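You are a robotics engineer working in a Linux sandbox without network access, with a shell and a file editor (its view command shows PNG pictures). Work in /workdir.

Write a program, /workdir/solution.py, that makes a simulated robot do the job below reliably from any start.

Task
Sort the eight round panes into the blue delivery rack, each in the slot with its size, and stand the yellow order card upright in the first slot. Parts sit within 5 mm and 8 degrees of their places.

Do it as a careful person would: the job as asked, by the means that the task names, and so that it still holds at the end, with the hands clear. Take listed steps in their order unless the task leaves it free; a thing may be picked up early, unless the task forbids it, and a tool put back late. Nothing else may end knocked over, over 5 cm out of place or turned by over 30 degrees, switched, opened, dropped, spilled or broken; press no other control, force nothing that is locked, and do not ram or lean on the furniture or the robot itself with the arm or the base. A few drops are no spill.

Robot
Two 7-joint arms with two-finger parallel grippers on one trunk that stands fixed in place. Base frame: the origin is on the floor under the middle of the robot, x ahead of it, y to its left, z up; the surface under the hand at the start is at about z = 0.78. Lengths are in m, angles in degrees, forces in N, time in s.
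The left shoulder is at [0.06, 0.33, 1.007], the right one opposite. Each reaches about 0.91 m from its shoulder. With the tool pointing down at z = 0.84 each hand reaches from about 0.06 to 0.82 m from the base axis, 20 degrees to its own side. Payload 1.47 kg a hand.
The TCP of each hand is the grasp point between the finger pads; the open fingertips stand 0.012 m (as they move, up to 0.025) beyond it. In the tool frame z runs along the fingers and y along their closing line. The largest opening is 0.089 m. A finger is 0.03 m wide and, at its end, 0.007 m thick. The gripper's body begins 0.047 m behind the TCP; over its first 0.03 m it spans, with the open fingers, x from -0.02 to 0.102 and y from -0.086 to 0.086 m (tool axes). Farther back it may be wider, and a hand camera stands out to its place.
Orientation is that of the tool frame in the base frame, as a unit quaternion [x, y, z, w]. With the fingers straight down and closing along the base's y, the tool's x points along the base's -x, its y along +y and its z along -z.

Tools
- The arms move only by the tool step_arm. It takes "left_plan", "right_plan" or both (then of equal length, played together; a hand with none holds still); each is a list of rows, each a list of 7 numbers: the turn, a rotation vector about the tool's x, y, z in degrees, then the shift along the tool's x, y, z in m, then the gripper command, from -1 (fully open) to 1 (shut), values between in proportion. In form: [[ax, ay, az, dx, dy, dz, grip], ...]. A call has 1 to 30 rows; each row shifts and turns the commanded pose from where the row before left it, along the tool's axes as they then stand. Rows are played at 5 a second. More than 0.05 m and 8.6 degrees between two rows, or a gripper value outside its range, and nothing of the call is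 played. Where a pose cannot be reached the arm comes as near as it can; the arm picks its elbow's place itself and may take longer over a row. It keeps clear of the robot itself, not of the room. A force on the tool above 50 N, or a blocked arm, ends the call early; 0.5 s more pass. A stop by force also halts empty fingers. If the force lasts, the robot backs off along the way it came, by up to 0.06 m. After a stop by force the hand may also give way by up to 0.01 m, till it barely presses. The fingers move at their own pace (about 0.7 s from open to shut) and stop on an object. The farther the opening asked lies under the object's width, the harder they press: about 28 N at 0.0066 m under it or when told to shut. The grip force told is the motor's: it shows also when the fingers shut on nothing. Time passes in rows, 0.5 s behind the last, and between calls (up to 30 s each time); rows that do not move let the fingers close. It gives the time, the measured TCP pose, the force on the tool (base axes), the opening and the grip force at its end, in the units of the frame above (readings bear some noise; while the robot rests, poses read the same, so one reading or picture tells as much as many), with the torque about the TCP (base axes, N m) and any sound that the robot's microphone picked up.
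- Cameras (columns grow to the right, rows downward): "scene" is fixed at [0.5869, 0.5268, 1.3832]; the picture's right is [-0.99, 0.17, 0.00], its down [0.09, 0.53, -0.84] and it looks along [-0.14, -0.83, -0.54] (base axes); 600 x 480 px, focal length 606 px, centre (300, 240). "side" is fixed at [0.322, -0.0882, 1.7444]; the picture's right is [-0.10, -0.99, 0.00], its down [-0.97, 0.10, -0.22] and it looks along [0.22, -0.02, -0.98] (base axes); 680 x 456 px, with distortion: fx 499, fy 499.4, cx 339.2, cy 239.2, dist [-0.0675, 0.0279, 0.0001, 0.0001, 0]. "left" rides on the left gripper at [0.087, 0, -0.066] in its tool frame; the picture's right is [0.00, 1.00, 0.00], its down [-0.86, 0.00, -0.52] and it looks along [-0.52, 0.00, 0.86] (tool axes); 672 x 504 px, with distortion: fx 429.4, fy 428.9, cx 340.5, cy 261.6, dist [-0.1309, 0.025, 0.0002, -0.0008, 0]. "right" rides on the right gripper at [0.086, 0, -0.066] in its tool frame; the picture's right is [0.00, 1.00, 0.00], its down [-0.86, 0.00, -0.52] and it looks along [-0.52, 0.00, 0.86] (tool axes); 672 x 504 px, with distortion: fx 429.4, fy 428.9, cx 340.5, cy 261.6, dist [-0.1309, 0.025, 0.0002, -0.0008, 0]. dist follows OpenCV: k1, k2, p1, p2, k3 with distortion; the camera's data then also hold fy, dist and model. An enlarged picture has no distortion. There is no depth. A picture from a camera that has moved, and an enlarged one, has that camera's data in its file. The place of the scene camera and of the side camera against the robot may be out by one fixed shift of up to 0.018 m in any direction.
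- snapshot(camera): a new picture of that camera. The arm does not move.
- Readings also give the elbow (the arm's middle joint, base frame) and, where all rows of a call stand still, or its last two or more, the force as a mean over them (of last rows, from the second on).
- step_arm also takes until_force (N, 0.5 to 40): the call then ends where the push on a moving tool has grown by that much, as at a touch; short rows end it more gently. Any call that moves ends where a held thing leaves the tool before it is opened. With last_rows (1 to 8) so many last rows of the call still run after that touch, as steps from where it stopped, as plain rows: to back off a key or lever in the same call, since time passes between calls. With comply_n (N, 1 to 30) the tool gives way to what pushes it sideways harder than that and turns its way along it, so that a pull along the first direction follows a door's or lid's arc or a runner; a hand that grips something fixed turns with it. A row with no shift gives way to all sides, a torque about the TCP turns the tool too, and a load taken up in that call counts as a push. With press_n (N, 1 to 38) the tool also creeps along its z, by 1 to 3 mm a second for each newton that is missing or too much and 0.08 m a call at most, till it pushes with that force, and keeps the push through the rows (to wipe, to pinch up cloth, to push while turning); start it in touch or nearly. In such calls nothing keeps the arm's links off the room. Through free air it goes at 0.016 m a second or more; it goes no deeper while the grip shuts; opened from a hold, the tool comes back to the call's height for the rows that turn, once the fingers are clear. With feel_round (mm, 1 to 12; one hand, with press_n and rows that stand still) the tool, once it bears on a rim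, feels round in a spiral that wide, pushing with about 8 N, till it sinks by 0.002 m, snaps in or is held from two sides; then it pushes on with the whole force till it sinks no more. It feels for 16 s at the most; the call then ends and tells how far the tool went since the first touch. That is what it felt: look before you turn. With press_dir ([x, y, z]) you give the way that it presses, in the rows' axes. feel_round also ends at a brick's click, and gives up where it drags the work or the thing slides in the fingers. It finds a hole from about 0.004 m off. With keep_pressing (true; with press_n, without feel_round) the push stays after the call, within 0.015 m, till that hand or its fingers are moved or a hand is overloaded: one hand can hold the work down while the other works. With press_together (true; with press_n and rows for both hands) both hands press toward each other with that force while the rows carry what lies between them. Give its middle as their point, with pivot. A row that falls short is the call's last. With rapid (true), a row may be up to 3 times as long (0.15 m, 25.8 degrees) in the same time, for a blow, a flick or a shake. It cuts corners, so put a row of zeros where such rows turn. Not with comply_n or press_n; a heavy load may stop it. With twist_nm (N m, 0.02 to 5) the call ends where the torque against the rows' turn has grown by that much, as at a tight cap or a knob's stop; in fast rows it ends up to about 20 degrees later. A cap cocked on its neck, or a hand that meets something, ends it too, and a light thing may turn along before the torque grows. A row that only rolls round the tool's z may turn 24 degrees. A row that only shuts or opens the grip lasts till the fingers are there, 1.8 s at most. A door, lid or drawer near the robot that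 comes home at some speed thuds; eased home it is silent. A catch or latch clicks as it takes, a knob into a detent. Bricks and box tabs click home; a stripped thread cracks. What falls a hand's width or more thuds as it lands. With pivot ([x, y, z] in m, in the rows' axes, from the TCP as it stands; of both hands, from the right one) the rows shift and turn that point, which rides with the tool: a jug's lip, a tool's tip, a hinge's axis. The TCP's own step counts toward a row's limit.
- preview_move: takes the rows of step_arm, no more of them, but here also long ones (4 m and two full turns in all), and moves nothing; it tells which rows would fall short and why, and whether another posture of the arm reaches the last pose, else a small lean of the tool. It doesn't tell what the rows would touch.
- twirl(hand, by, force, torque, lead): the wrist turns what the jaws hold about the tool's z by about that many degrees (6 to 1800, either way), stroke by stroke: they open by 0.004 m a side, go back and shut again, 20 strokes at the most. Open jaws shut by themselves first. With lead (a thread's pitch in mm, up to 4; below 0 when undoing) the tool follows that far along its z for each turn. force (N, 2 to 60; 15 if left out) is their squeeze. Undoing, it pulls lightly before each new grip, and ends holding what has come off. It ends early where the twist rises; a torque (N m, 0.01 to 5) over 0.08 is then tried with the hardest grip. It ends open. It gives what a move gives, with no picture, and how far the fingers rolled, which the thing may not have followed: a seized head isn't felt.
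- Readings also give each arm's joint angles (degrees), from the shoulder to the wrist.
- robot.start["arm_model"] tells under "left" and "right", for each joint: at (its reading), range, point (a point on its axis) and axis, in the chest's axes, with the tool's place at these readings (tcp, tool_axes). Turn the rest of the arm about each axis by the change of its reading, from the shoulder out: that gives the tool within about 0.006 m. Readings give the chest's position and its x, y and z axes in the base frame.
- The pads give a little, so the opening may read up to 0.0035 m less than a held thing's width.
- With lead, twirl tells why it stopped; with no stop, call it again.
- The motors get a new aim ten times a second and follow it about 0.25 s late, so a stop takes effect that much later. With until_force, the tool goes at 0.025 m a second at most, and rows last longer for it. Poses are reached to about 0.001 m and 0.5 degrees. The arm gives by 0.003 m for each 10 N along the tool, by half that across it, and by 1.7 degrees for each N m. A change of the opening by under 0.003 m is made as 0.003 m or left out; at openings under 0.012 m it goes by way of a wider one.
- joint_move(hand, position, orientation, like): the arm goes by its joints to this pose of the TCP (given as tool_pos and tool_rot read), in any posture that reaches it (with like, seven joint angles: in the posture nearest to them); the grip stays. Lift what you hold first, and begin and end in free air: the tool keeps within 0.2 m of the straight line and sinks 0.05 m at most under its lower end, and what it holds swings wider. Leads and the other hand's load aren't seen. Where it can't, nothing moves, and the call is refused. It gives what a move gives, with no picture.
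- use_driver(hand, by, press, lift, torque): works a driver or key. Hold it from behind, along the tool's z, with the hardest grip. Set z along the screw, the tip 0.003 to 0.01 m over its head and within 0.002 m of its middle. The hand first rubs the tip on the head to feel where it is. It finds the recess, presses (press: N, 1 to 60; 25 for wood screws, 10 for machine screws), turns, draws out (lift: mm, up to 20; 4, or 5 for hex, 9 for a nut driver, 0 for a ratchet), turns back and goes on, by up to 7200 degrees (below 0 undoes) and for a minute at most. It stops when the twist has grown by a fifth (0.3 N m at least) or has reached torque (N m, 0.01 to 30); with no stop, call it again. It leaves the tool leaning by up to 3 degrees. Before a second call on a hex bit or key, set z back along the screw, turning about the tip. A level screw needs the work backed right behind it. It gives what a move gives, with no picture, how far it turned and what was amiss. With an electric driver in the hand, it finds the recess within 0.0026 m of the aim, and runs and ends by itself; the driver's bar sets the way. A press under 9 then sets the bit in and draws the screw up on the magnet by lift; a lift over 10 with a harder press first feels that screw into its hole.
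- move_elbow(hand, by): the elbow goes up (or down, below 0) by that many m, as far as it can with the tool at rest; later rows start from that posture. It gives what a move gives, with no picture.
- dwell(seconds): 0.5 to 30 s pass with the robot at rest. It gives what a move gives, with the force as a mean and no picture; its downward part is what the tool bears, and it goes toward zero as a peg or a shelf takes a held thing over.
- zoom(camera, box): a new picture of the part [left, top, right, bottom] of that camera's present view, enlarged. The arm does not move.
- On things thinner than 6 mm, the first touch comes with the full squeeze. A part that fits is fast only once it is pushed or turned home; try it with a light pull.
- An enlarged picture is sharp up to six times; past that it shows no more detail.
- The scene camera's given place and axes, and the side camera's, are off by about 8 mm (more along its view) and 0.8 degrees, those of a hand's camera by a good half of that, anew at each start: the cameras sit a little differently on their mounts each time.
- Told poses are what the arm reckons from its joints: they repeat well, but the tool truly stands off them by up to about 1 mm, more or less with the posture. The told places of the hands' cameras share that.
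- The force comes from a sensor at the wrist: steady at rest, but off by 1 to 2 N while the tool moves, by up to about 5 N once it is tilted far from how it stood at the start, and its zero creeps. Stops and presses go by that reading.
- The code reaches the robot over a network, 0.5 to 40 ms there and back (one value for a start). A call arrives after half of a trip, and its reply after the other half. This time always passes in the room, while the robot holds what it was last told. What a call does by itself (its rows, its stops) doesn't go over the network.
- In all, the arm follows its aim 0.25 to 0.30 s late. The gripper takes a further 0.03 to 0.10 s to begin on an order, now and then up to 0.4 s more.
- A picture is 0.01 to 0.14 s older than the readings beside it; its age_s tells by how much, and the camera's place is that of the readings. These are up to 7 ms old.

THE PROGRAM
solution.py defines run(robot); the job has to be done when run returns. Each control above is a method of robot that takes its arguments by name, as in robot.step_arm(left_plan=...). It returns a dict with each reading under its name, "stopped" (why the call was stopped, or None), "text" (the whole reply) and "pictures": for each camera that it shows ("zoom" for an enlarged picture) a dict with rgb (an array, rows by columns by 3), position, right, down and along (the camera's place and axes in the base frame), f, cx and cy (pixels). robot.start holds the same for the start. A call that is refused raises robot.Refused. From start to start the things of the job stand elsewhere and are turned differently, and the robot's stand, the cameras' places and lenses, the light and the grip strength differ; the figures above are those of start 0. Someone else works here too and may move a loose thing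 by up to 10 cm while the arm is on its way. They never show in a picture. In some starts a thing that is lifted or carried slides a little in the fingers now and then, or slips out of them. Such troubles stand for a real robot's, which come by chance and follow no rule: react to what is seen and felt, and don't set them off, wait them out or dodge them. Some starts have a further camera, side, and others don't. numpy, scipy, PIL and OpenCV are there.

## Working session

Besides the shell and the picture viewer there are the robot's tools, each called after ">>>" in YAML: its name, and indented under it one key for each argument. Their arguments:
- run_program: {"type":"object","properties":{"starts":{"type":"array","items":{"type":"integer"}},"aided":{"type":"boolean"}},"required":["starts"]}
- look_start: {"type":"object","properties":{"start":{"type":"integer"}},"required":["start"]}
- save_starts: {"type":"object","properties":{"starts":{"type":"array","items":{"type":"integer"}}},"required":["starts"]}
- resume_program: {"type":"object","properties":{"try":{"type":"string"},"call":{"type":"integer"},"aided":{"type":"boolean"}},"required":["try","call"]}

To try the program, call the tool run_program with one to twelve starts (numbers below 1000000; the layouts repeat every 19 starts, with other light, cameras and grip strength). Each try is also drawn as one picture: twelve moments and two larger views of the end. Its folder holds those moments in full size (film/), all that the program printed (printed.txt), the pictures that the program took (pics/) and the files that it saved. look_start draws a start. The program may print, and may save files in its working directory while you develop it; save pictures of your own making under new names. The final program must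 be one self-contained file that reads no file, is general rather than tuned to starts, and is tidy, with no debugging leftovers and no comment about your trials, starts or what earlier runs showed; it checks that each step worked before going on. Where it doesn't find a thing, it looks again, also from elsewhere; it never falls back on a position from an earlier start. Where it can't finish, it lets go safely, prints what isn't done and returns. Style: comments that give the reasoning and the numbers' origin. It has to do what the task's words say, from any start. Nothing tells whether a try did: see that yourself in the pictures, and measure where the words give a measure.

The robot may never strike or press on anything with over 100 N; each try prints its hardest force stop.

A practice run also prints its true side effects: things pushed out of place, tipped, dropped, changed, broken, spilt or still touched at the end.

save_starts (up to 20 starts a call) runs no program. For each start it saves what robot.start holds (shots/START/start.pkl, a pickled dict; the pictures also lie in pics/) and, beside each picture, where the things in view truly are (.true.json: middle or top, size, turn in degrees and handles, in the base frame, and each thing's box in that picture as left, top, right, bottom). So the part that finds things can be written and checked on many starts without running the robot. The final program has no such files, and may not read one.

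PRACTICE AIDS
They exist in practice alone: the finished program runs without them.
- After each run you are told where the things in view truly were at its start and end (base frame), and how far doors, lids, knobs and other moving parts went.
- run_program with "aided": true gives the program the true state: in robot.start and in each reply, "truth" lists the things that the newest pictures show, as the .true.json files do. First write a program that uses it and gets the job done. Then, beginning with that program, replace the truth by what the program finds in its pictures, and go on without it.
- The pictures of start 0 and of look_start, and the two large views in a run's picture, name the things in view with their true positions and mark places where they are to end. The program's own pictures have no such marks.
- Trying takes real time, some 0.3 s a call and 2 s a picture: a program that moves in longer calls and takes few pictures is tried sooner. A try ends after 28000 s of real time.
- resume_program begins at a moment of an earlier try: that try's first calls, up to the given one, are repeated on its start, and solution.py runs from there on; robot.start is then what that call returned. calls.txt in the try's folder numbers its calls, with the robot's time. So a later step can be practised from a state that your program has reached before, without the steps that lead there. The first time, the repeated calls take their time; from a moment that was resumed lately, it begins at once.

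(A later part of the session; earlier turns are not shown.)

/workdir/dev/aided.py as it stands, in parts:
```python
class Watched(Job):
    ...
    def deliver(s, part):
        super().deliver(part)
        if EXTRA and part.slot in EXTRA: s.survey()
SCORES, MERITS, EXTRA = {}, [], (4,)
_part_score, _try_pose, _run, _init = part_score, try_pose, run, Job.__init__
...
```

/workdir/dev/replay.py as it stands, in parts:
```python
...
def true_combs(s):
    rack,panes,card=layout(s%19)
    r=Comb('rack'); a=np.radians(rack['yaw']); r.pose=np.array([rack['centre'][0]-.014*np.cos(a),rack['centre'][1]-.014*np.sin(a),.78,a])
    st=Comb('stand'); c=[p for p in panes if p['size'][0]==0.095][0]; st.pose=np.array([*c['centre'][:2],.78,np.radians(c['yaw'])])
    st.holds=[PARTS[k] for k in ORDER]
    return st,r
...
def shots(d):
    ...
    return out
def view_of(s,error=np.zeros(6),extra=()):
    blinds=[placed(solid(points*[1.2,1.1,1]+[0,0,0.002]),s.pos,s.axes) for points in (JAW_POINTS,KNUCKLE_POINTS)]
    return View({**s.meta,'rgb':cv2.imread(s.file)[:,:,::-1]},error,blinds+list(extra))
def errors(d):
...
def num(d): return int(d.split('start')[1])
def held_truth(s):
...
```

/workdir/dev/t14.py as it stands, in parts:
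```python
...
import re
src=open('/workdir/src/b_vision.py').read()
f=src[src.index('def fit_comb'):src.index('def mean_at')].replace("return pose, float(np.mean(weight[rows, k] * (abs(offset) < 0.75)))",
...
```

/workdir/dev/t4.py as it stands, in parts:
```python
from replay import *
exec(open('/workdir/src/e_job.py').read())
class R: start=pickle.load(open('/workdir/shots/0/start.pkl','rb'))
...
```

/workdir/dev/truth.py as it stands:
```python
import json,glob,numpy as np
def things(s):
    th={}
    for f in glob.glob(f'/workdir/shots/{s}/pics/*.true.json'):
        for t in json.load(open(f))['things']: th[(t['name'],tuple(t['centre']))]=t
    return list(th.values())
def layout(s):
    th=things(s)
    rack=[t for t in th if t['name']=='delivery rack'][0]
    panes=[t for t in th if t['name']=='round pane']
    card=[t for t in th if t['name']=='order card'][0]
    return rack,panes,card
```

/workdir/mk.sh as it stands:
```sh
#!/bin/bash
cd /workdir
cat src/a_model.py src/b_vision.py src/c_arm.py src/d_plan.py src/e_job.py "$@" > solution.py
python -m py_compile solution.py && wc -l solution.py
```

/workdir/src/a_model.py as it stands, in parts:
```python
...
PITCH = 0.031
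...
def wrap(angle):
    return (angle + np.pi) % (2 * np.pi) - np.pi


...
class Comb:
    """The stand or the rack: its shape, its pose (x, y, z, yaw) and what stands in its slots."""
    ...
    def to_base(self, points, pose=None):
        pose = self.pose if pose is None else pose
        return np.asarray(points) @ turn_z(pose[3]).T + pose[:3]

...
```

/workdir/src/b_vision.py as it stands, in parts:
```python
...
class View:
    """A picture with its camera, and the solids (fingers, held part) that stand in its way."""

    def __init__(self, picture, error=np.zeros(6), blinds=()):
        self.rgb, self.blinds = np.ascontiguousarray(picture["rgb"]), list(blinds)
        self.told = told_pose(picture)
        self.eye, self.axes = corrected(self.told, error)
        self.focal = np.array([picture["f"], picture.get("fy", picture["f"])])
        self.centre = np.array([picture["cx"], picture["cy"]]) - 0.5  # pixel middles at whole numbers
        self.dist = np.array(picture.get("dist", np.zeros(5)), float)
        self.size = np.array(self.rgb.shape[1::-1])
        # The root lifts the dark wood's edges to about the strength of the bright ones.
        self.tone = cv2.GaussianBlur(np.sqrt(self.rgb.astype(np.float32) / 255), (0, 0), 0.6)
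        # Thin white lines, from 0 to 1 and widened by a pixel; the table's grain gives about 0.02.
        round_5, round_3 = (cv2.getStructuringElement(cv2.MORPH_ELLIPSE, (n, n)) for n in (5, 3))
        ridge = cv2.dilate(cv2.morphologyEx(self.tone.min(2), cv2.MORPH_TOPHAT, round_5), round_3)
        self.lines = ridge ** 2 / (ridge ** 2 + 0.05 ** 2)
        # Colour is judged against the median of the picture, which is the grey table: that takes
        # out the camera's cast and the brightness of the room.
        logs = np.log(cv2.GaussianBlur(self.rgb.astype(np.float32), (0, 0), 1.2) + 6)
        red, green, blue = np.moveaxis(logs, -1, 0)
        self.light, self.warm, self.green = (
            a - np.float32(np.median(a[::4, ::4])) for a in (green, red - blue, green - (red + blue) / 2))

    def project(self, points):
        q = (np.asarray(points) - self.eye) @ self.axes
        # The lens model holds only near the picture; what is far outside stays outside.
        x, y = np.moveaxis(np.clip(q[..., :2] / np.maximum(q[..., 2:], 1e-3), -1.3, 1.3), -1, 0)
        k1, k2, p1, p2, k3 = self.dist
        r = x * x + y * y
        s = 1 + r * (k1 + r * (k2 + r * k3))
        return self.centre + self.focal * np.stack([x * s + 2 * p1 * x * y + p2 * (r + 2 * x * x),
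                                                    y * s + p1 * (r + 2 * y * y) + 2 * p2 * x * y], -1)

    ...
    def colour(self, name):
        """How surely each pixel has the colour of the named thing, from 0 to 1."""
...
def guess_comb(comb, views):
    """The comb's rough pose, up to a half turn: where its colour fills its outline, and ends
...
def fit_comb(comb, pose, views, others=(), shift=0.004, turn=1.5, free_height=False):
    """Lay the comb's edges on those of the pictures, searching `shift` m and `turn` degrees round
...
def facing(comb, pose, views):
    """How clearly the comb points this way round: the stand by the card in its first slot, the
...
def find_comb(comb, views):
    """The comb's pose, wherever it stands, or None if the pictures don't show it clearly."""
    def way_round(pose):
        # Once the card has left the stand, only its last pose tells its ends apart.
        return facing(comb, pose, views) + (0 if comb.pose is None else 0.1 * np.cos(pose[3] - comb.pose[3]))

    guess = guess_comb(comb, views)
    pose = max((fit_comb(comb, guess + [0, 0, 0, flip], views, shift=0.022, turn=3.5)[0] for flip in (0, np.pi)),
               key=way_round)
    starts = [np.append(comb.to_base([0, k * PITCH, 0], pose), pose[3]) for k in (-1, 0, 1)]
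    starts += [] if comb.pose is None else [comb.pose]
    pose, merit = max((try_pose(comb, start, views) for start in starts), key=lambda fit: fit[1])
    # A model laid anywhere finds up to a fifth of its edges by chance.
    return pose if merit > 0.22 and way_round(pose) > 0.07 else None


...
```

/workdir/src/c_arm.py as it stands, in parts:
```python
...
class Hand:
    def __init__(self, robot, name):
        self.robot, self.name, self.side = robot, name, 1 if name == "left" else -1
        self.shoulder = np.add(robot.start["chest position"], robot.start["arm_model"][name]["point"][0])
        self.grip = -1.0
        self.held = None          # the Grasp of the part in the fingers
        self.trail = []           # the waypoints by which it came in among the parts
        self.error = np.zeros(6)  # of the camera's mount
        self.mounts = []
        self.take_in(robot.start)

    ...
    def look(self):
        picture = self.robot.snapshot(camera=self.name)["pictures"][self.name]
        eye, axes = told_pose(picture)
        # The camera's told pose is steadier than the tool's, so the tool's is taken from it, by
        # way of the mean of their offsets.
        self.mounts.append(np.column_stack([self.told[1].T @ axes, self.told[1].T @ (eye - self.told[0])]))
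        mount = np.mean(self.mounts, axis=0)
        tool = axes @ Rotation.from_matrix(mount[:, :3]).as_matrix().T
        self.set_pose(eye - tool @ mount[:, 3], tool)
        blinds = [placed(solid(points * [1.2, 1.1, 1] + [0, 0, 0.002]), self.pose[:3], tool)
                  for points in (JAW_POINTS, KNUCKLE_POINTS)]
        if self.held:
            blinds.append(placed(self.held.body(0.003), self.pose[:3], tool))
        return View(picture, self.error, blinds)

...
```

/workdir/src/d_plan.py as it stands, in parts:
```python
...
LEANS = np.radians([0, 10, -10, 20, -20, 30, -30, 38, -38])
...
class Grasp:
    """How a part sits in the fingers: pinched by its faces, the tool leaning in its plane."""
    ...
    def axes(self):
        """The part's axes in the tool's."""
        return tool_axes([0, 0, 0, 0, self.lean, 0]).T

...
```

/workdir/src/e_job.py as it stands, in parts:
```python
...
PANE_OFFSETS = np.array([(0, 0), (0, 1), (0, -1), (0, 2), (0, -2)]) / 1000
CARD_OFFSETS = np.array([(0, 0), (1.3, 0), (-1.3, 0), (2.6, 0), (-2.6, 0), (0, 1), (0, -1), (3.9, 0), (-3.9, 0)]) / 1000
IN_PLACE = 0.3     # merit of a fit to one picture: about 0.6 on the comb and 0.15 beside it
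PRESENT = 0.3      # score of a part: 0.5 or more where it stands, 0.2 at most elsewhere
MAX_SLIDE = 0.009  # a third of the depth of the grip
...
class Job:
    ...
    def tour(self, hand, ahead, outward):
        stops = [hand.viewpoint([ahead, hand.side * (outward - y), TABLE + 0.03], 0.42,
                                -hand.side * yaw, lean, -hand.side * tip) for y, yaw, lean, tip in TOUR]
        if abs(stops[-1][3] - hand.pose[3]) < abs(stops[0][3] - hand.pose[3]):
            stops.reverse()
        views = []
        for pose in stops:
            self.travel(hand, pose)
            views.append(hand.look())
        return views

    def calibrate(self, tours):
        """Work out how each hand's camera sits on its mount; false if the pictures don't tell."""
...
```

View /workdir/v/a.png

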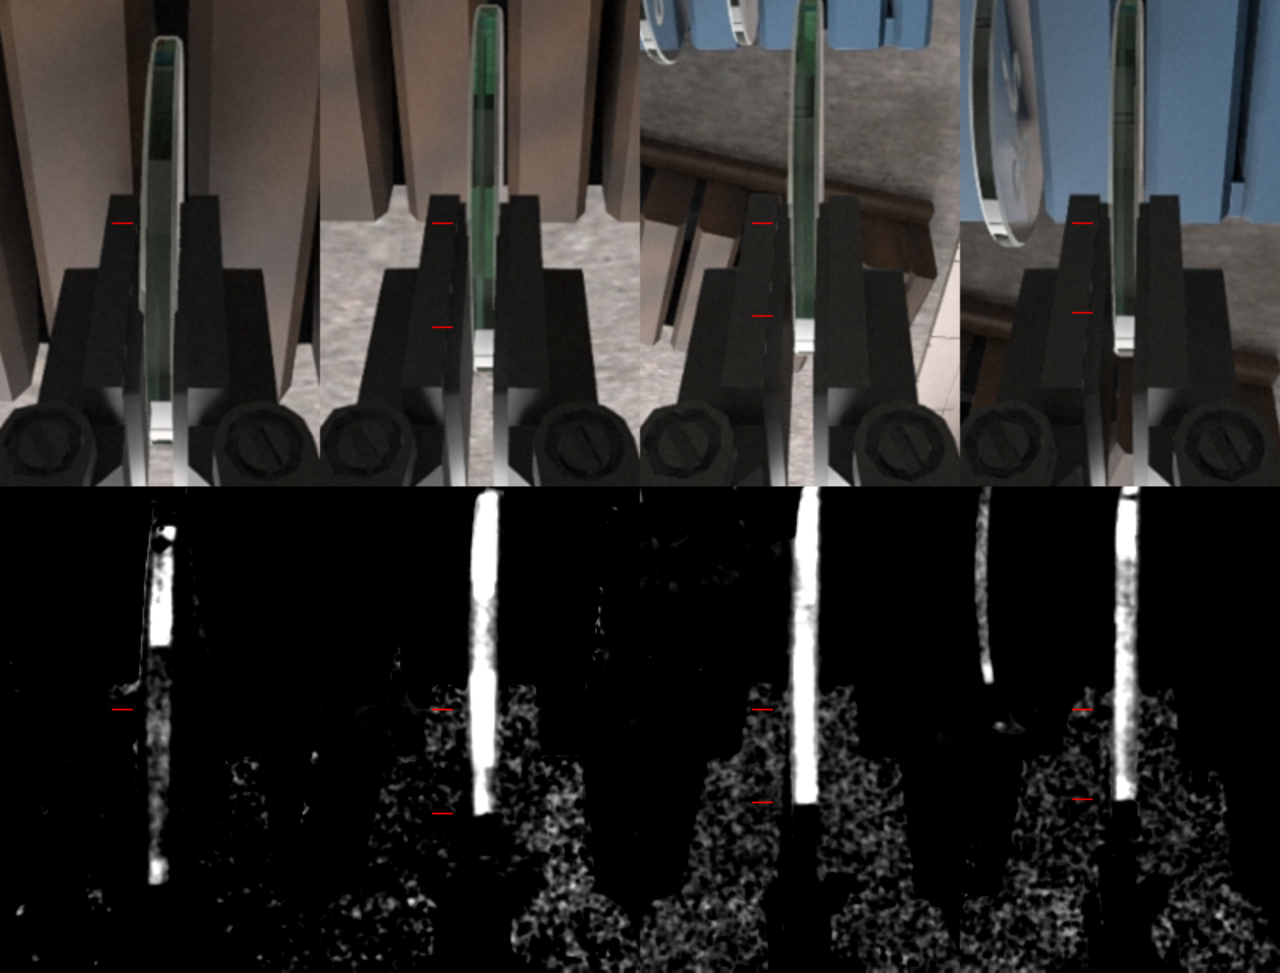

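```bash
cd /workdir && cat > dev/t28.py <<'E'
from replay import *
def cast(f,box=None):
    rgb=cv2.imread(f)[:,:,::-1]
    if box: rgb=rgb[box[1]:box[3],box[0]:box[2]]
    r,g,b=np.moveaxis(np.log(cv2.GaussianBlur(rgb.astype(np.float32),(0,0),1.2)+6),-1,0)
    return [np.median(a) for a in (g,r-b,g-(r+b)/2)]
for d in sorted(glob.glob('/workdir/runs/009_start*'))[:5]:
    S=shots(d)
    for h in ('left','right'):
        T=np.array([cast(s.file) for s in S[:12] if s.hand==h]); T2=np.array([cast(s.file) for s in S[-12:] if s.hand==h])
        H=[s for s in S if s.hand==h and s.gap<.008]
        print(d[-11:],h,'light',T[:,0],'warm',T[:,1],np.median(T2[:,1]).round(2),'green',T[:,2],np.median(T2[:,2]).round(2))
        if H:
            F=np.array([cast(s.file,(295,380,315,430)) for s in H]); A=np.array([cast(s.file) for s in H])
            print('     finger',F.min(0),F.max(0),' own',A.min(0),A.max(0))
E
cd dev && python t28.py
```

```text
009_start11 left light [4.76 4.66 4.72 4.78 4.6  4.71] warm [0.08 0.09 0.08 0.08 0.07 0.09] 0.08 green [-0.    0.01  0.   -0.   -0.    0.  ] -0.0
     finger [3.41 0.02 0.01] [3.75 0.16 0.05]  own [ 4.33  0.06 -0.01] [4.81 0.18 0.02]
009_start11 right light [4.85 4.87 4.82 4.86 4.72 4.81] warm [-0.01 -0.02 -0.01 -0.02 -0.03 -0.02] -0.02 green [0.02 0.01 0.01 0.02 0.02 0.02] 0.02
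009_start13 left light [4.97 4.87 4.83 4.85 4.62 4.79] warm [0.18 0.17 0.18 0.17 0.16 0.18] 0.18 green [0.03 0.04 0.04 0.04 0.04 0.04] 0.04
     finger [3.6  0.12 0.05] [4.25 0.19 0.08]  own [4.39 0.13 0.03] [4.98 0.3  0.05]
009_start13 right light [4.76 4.77 4.77 4.69 4.54 4.9 ] warm [0.16 0.14 0.15 0.15 0.14 0.16] 0.15 green [0.01 0.   0.   0.   0.01 0.  ] 0.0
009_start14 left light [4.86 4.66 4.68 4.64 4.48 4.66] warm [0.15 0.13 0.14 0.13 0.11 0.16] 0.14 green [-0.    0.01  0.    0.    0.01  0.  ] 0.0
     finger [3.47 0.08 0.01] [4.61 0.13 0.03]  own [ 4.29  0.1  -0.01] [4.95 0.21 0.02]
009_start14 right light [4.61 4.59 4.59 4.6  4.46 4.72] warm [0.11 0.09 0.09 0.09 0.07 0.1 ] 0.09 green [0. 0. 0. 0. 0. 0.] 0.0
     finger [3.36 0.04 0.01] [4.46 0.17 0.04]  own [ 4.32  0.07 -0.01] [4.62 0.32 0.01]
009_start15 left light [4.86 4.83 4.91 4.97 4.75 4.72] warm [0.02 0.01 0.02 0.01 0.   0.01] 0.01 green [-0.  0. -0. -0. -0. -0.] -0.0
     finger [ 3.67 -0.04 -0.  ] [4.68 0.   0.02]  own [ 4.43 -0.03 -0.01] [4.89 0.04 0.01]
009_start15 right light [4.95 4.95 4.86 5.   4.93 4.94] warm [0.03 0.02 0.03 0.03 0.02 0.03] 0.03 green [-0.   -0.   -0.    0.    0.    0.01] -0.0
     finger [ 3.68 -0.02 -0.01] [4.9  0.04 0.02]  own [ 4.52 -0.01 -0.02] [5.02 0.28 0.01]
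009_start18 left light [5.33 5.05 5.14 5.11 4.82 5.05] warm [0.19 0.19 0.18 0.18 0.19 0.19] 0.19 green [0.01 0.01 0.01 0.01 0.01 0.01] 0.01
009_start18 right light [4.73 4.95 4.66 4.83 4.76 4.96] warm [0.21 0.19 0.2  0.18 0.19 0.19] 0.19 green [0.01 0.01 0.01 0.01 0.   0.01] 0.01
     finger [3.25 0.16 0.01] [4.86 0.26 0.03]  own [ 4.49  0.14 -0.  ] [4.98 0.32 0.02]
```

```bash
cd /workdir && python - <<'E'
import re
p='src/b_vision.py'; s=open(p).read()
s=s.replace('''    def __init__(self, picture, error=np.zeros(6), blinds=()):
''','''    def __init__(self, picture, error, blinds, cast=None):
''')
old=s[s.index("        # Colour is judged against the median"):s.index("    def project(self, points):")]
new='''        # Colour is judged against the grey table, which takes out the camera's cast and the light
        # of the room. From afar the table is the picture's median; close up the cast must be told.
        logs = np.log(cv2.GaussianBlur(self.rgb.astype(np.float32), (0, 0), 1.2) + 6)
        red, green, blue = np.moveaxis(logs, -1, 0)
        hues = np.array([red - blue, green - (red + blue) / 2])
        self.cast = np.median(hues[:, ::4, ::4], axis=(1, 2), keepdims=True) if cast is None else cast
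        self.warm, self.green = hues - self.cast
        self.light = green - np.median(green[::4, ::4])

'''
s=s.replace(old,new); open(p,'w').write(s)
p='src/c_arm.py'; s=open(p).read()
s=s.replace('''        self.mounts = []
''','''        self.cast = None          # of the camera's colours
        self.mounts = []          # the camera's told poses in the tool's frame
''').replace("return View(picture, self.error, blinds)","return View(picture, self.error, blinds, self.cast)")
open(p,'w').write(s)
p='src/e_job.py'; s=open(p).read()
s=s.replace('''            views.append(hand.look())
        return views
''','''            views.append(hand.look())
        hand.cast = np.median([view.cast for view in views], axis=0)
        return views
''')
open(p,'w').write(s)
p='dev/replay.py'; s=open(p).read()
s=s.replace("def view_of(s,error=np.zeros(6),extra=()):","def view_of(s,error=np.zeros(6),extra=(),cast=None):").replace("error,blinds+list(extra))","error,blinds+list(extra),cast)")
open(p,'w').write(s)
E
cat > dev/t29.py <<'E'
from replay import *
res=[]
for d in sorted(glob.glob('/workdir/runs/00[789]_start*')):
    S=shots(d); e=errors(d)
    cast={h:np.median([view_of(s).cast for s in S[:12] if s.hand==h],axis=0) for h in('left','right')}
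    prev=None
    for s in S:
        h=held_truth(s)
        if not h: prev=None; continue
        part,m,t=h
        g=min((Grasp(part,l) for l in LEANS),key=lambda g:abs(g.lean-np.arcsin(s.axes[2,0])))
        true=(s.axes@(g.middle-m))[2]
        if true>.033: continue
        v=view_of(s,e[s.hand],cast=cast[s.hand])
        column, top = v.project(s.pos + s.axes @ [0.03, 0, 0]).astype(int)
        stripe = v.colour("card" if part.is_card else "rim")[top:, column - 16:column + 17].max(1) - 0.5
        rows = np.argmax(stripe < 0) if part.is_card else np.cumsum(stripe).argmax()
        res.append((d[-11:],s.n,part.slot,round(np.degrees(g.lean)),true*1000,rows/2.7))
pickle.dump(res,open('t29.pkl','wb'))
E
cd dev && python t29.py && python - <<'E'
import pickle,numpy as np
res=pickle.load(open('/workdir/dev/t29.pkl','rb'))
err=[]
for a,b in zip(res,res[1:]):
    if a[0]==b[0] and b[1]-a[1]==2 and '009' in a[0] and a[4]<3:
        t,m=b[4]-a[4],a[5]-b[5]; err.append(m-t)
        if abs(m-t)>3 or t>4: print(a[:4],'true %.1f meas %.1f'%(t,m),round(a[5]),round(b[5]))
print(len(err),np.percentile(err,[0,5,50,95,100]))
for k in range(9):
    R=np.array([r[3:] for r in res if r[2]==k])
    for l in np.unique(R[:,0]):
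        x=R[R[:,0]==l]; print(k,l,len(x),np.percentile(x[:,1]+x[:,2],[0,10,50,90,100]).round())
E
```

```text
('009_start11', 62, 7, 0) true 6.6 meas 7.8 42 34
('009_start11', 204, 1, 0) true 15.4 meas 15.9 40 24
('009_start13', 36, 8, 0) true 0.8 meas -3.0 40 43
('009_start13', 94, 5, 0) true -0.3 meas -5.6 40 46
('009_start13', 99, 5, 0) true -0.1 meas 5.6 59 54
('009_start13', 119, 4, 0) true -0.2 meas 3.0 59 56
('009_start13', 166, 3, 0) true 0.5 meas 7.8 59 51
('009_start13', 209, 1, 0) true -0.6 meas -8.5 51 59
('009_start15', 202, 1, 0) true 6.7 meas 7.0 53 46
('009_start18', 204, 3, 0) true 0.0 meas -3.3 43 46
('009_start18', 270, 0, 0) true -0.1 meas -16.3 25 41
('/009_start3', 192, 2, 20) true 4.1 meas 3.3 60 56
('/009_start3', 214, 1, 0) true 4.3 meas 5.6 51 46
('/009_start3', 230, 0, 0) true 0.1 meas -8.1 24 32
('/009_start6', 58, 7, 38) true -0.0 meas -40.4 17 57
('/009_start6', 98, 5, 20) true -0.1 meas 5.9 43 37
('/009_start6', 103, 5, 20) true 0.3 meas -7.0 35 42
('/009_start6', 192, 2, 0) true 6.1 meas 7.0 43 36
('/009_start7', 270, 0, 0) true 11.1 meas 15.2 24 9
('/009_start7', 282, 0, 0) true -0.1 meas 5.9 31 25
130 [-40.34752168  -3.59998575  -0.11139664   2.67295792   7.28349989]
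0 0.0 57 [20. 23. 25. 33. 42.]
0 10.0 6 [14. 15. 17. 18. 19.]
1 0.0 56 [39. 41. 50. 58. 59.]
1 20.0 4 [44. 44. 44. 45. 45.]
2 0.0 46 [41. 43. 51. 56. 61.]
2 10.0 6 [41. 42. 55. 56. 56.]
2 20.0 12 [39. 39. 54. 59. 60.]
3 0.0 56 [40. 43. 53. 59. 64.]
3 10.0 2 [55. 55. 55. 55. 55.]
3 30.0 4 [37. 37. 47. 57. 58.]
4 0.0 58 [40. 42. 56. 61. 64.]
4 20.0 4 [55. 55. 56. 61. 63.]
5 0.0 23 [41. 45. 53. 62. 63.]
5 10.0 13 [41. 42. 56. 66. 66.]
5 20.0 14 [35. 37. 42. 62. 66.]
5 30.0 15 [34. 35. 36. 58. 59.]
5 38.0 2 [64. 65. 66. 66. 67.]
6 0.0 64 [40. 43. 57. 62. 66.]
6 10.0 4 [54. 54. 57. 59. 59.]
7 0.0 28 [42. 44. 57. 63. 64.]
7 10.0 15 [37. 39. 59. 65. 69.]
7 20.0 2 [61. 61. 61. 61. 61.]
7 30.0 14 [34. 35. 37. 57. 60.]
7 38.0 10 [18. 52. 59. 60. 62.]
8 0.0 40 [40. 44. 59. 64. 66.]
8 10.0 20 [37. 38. 60. 66. 68.]
8 20.0 4 [60. 60. 65. 71. 71.]
8 30.0 2 [62. 62. 63. 64. 64.]
8 38.0 2 [55. 55. 55. 55. 55.]
```

```bash
cd /workdir && python - <<'E'
p='src/b_vision.py'; s=open(p).read()
old=s[s.index("    guess = guess_comb(comb, views)\n"):s.index("    # A model laid anywhere finds")]
new='''    guess, starts = guess_comb(comb, views), [] if comb.pose is None else [comb.pose]
    for flip in (0, np.pi):
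        rough = fit_comb(comb, guess + [0, 0, 0, flip], views, shift=0.022, turn=3.5)[0]
        starts += [np.append(comb.to_base([0, k * PITCH, 0], rough), rough[3]) for k in (-1, 0, 1)]
    pose, merit = max((try_pose(comb, start, views) for start in starts),
                      key=lambda fit: fit[1] + 0.3 * way_round(fit[0]))
'''
s=s.replace(old,new); open(p,'w').write(s)
p='src/e_job.py'; s=open(p).read()
old=s[s.index("CARD_OFFSETS = "):s.index("IN_PLACE = ")]
new='''CARD_OFFSETS = np.array([(0, 0), (1.3, 0), (-1.3, 0), (2.6, 0), (-2.6, 0), (0, 1), (0, -1),
                         (3.9, 0), (-3.9, 0), (5.2, 0), (-5.2, 0)]) / 1000
'''
s=s.replace(old,new); open(p,'w').write(s)
E
cat > dev/t30.py <<'E'
from replay import *
import sys
D=sorted(glob.glob('/workdir/runs/009_start*'))+sorted(glob.glob('/workdir/runs/00[78]_start*'))
for d in D[int(sys.argv[1])::2]:
    S=shots(d); e=errors(d); T=true_combs(num(d))
    for name,SS in (('first',S[:12]),('last',S[-12:])):
        if name=='last' and '009' not in d: continue
        V=[view_of(s,e[s.hand]) for s in SS]; line=f'{d[-11:]} {name:5}'
        for t in T:
            c=Comb(t.name); t0=time.time()
            if name=='last': c.pose=t.pose+[.04,-.03,0,.2]
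            fits=[]; _t=try_pose
            def try_pose(*a):
                r=_t(*a); fits.append(r); return r
            p=find_comb(c,V); try_pose=_t
            if p is None: line+=' | NONE'; continue
            dd=p-t.pose; dd[3]=np.degrees(wrap(dd[3])); dd[:3]*=1000
            wr=lambda q: facing(c,q,V)+(0 if c.pose is None else 0.1*np.cos(q[3]-c.pose[3]))
            best=max((m+.3*wr(q),m,wr(q)) for q,m in fits)
            alt=max(m+.3*wr(q) for q,m in fits if np.linalg.norm((q-p)[:2])>.005 or abs(wrap(q[3]-p[3]))>.1)
            line+=f' | {dd[[0,1,3]]} {np.array(best)} alt {alt:.2f} {time.time()-t0:.0f}s'
        print(line,flush=True)
E
cd dev && (python t30.py 0 > /tmp/a0 & python t30.py 1 > /tmp/a1; wait; cat /tmp/a0 /tmp/a1)
```

```text
Traceback (most recent call last):
  File "/workdir/dev/t30.py", line 19, in <module>
    best=max((m+.3*wr(q),m,wr(q)) for q,m in fits)
ValueError: max() iterable argument is empty
Traceback (most recent call last):
  File "/workdir/dev/t30.py", line 19, in <module>
    best=max((m+.3*wr(q),m,wr(q)) for q,m in fits)
ValueError: max() iterable argument is empty
```

```bash
cd /workdir/dev && sed -i 's/^import sys$/import sys,replay/; s/            p=find_comb(c,V); try_pose=_t/            replay.try_pose=try_pose; p=find_comb(c,V); replay.try_pose=try_pose=_t/' t30.py && (OMP_NUM_THREADS=1 python t30.py 0 > /tmp/a0 & OMP_NUM_THREADS=1 python t30.py 1 > /tmp/a1; wait; cat /tmp/a0 /tmp/a1)
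```

```text
009_start11 first | [ 0.   -0.4   0.48] [0.66 0.39 0.88] alt 0.38 4s | [ 0.85 -0.13  0.28] [0.58 0.48 0.34] alt 0.34 5s
009_start11 last  | [ 0.61 -0.79  0.43] [0.47 0.44 0.1 ] alt 0.41 4s | [ 0.87 -0.38  0.24] [0.55 0.43 0.4 ] alt 0.37 5s
009_start14 first | [-0.46 -1.    0.1 ] [0.67 0.37 1.  ] alt 0.38 3s | [ 0.04 -0.91 -0.11] [0.51 0.41 0.35] alt 0.37 5s
009_start14 last  | [ 0.36 -1.    0.06] [0.49 0.46 0.1 ] alt 0.42 3s | [-0.26 -0.56 -0.14] [0.49 0.36 0.42] alt 0.36 5s
009_start18 first | [ 1.43 -1.04 -0.18] [0.7  0.41 0.97] alt 0.38 5s | [ 0.77 -2.41 -0.26] [0.57 0.47 0.35] alt 0.33 3s
009_start18 last  | [ 2.27 -1.27 -0.25] [0.54 0.52 0.1 ] alt 0.44 5s | [ 0.98 -2.35 -0.08] [0.54 0.41 0.44] alt 0.40 4s
/009_start6 first | [ 0.48 -0.33 -0.43] [0.68 0.39 0.98] alt 0.39 5s | [ 0.63 -1.14 -0.27] [0.66 0.55 0.37] alt 0.32 4s
/009_start6 last  | [ 0.65 -0.39 -0.38] [0.45 0.42 0.1 ] alt 0.39 5s | [ 0.6  -1.13 -0.27] [0.57 0.44 0.43] alt 0.41 4s
/007_start1 first | [0.82 0.44 0.02] [0.81 0.52 0.97] alt 0.50 5s | [ 0.52 -0.43  0.07] [0.65 0.53 0.39] alt 0.43 5s
/007_start3 first | [0.47 0.89 0.  ] [0.76 0.46 1.  ] alt 0.45 4s | [ 0.93  0.13 -0.12] [0.58 0.47 0.34] alt 0.34 4s
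/007_start7 first | [-0.08 -0.88  0.26] [0.72 0.43 0.98] alt 0.38 5s | [-0.45 -1.43  0.18] [0.51 0.4  0.37] alt 0.35 3s
008_start10 first | [ 0.16 -0.24 -0.4 ] [0.69 0.39 0.99] alt 0.38 4s | [-1.29 -1.09 -0.22] [0.5  0.4  0.33] alt 0.32 4s
008_start12 first | [-0.23  0.44 -0.28] [0.78 0.49 0.96] alt 0.46 3s | [-0.02 -1.16  0.06] [0.62 0.52 0.35] alt 0.46 5s
008_start15 first | [-0.54 -0.1  -0.22] [0.67 0.41 0.86] alt 0.38 4s | [-0.58 -0.2  -0.13] [0.57 0.47 0.34] alt 0.38 4s
008_start17 first | [-0.07 -1.35  0.03] [0.72 0.42 0.98] alt 0.38 5s | [ 0.6  -1.33  0.26] [0.61 0.51 0.34] alt 0.37 5s
/008_start5 first | [0.04 0.2  0.46] [0.74 0.48 0.88] alt 0.44 5s | [ 0.17 -0.69  0.28] [0.59 0.49 0.35] alt 0.37 4s
/008_start7 first | [-0.   -0.85  0.38] [0.71 0.42 0.98] alt 0.38 5s | [ 0.31 -1.33  0.44] [0.48 0.36 0.37] alt 0.32 3s
009_start13 first | [-0.33  1.74  0.45] [0.7 0.4 1. ] alt 0.39 4s | [ 0.33  0.42 -0.31] [0.75 0.63 0.38] alt 0.46 5s
009_start13 last  | [-0.28  1.18  0.27] [0.47 0.44 0.1 ] alt 0.37 4s | [ 0.53  0.43 -0.3 ] [0.61 0.48 0.43] alt 0.38 5s
009_start15 first | [-0.56 -0.24 -0.13] [0.67 0.41 0.86] alt 0.40 4s | [-0.82 -0.22 -0.29] [0.44 0.34 0.34] alt 0.33 4s
009_start15 last  | [-0.84 -0.14 -0.14] [0.51 0.48 0.1 ] alt 0.44 4s | [-0.99 -0.4  -0.26] [0.49 0.36 0.43] alt 0.38 4s
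/009_start3 first | [ 0.37  0.53 -0.11] [0.67 0.38 1.  ] alt 0.39 4s | [ 0.99  0.34 -0.09] [0.55 0.44 0.34] alt 0.32 4s
/009_start3 last  | [0.43 0.45 0.01] [0.47 0.44 0.1 ] alt 0.40 4s | [ 0.43  0.68 -0.24] [0.46 0.34 0.37] alt 0.31 4s
/009_start7 first | [ 0.14 -0.83  0.39] [0.7  0.4  0.98] alt 0.36 5s | [ 0.44 -1.27  0.19] [0.47 0.36 0.37] alt 0.32 3s
/009_start7 last  | [-0.06 -0.78  0.42] [0.56 0.53 0.1 ] alt 0.46 5s | [ 0.3  -1.29  0.28] [0.47 0.33 0.46] alt 0.34 3s
/007_start2 first | [ 0.09  0.2  -0.55] [0.78 0.5  0.95] alt 0.47 3s | [-0.25  0.25  0.25] [0.66 0.55 0.36] alt 0.48 5s
/007_start6 first | [ 0.42 -0.19 -0.37] [0.71 0.41 0.98] alt 0.39 4s | [ 0.94 -0.95 -0.26] [0.69 0.58 0.36] alt 0.32 4s
/007_start8 first | [-0.65  0.43 -0.38] [0.69 0.39 1.  ] alt 0.38 5s | [ 0.24 -0.28 -0.37] [0.58 0.48 0.35] alt 0.35 4s
008_start11 first | [ 0.07 -0.32  0.42] [0.68 0.41 0.88] alt 0.40 4s | [0.81 0.59 0.31] [0.61 0.5  0.34] alt 0.38 5s
008_start13 first | [0.09 1.6  0.49] [0.71 0.41 1.  ] alt 0.41 3s | [ 0.38  0.16 -0.43] [0.74 0.62 0.38] alt 0.48 5s
008_start16 first | [-0.23  1.01  0.42] [0.63 0.33 0.98] alt 0.31 5s | [-0.07  1.19  0.69] [0.5  0.42 0.29] alt 0.23 4s
/008_start4 first | [-0.73  0.97 -0.08] [0.65 0.36 0.94] alt 0.38 4s | [ 0.12  0.63 -0.28] [0.49 0.39 0.34] alt 0.36 4s
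/008_start6 first | [ 0.39 -0.34 -0.41] [0.69 0.4  0.98] alt 0.40 5s | [ 0.56 -1.26 -0.32] [0.61 0.5  0.37] alt 0.28 4s
/008_start9 first | [0.63 1.33 0.23] [0.65 0.36 0.99] alt 0.32 5s | [ 0.16  1.13 -0.07] [0.59 0.53 0.21] alt 0.39 5s
```

```bash
cd /workdir && python - <<'E'
p='dev/aided.py'; s=open(p).read()
s=s.replace('''        super().deliver(part)
        if EXTRA''','''        k = (part.slot, s.attempts[part])
        if k in NUDGE:
            c = s.combs[NUDGE[k][0]]; d = NUDGE[k][1]
            c.pose = np.append(c.to_base([d[0], d[1], 0]), c.pose[3] + np.radians(d[2])); print("NUDGE", k, c.name, d)
        super().deliver(part)
        if EXTRA''').replace("SCORES, MERITS, EXTRA = {}, [], (4,)","SCORES, MERITS, EXTRA = {}, [], ()\nNUDGE = {(7, 1): (0, (0.0, 0.031, 0)), (6, 1): (1, (0.0, -0.031, 0)), (4, 1): (0, (-0.03, 0.01, 6)), (2, 1): (1, (0.01, 0.0, 0)), (0, 1): (1, (-0.02, 0.05, -8))}")
open(p,'w').write(s)
E
./mk.sh dev/logger.py dev/aided.py
```

```text
1152 solution.py
```

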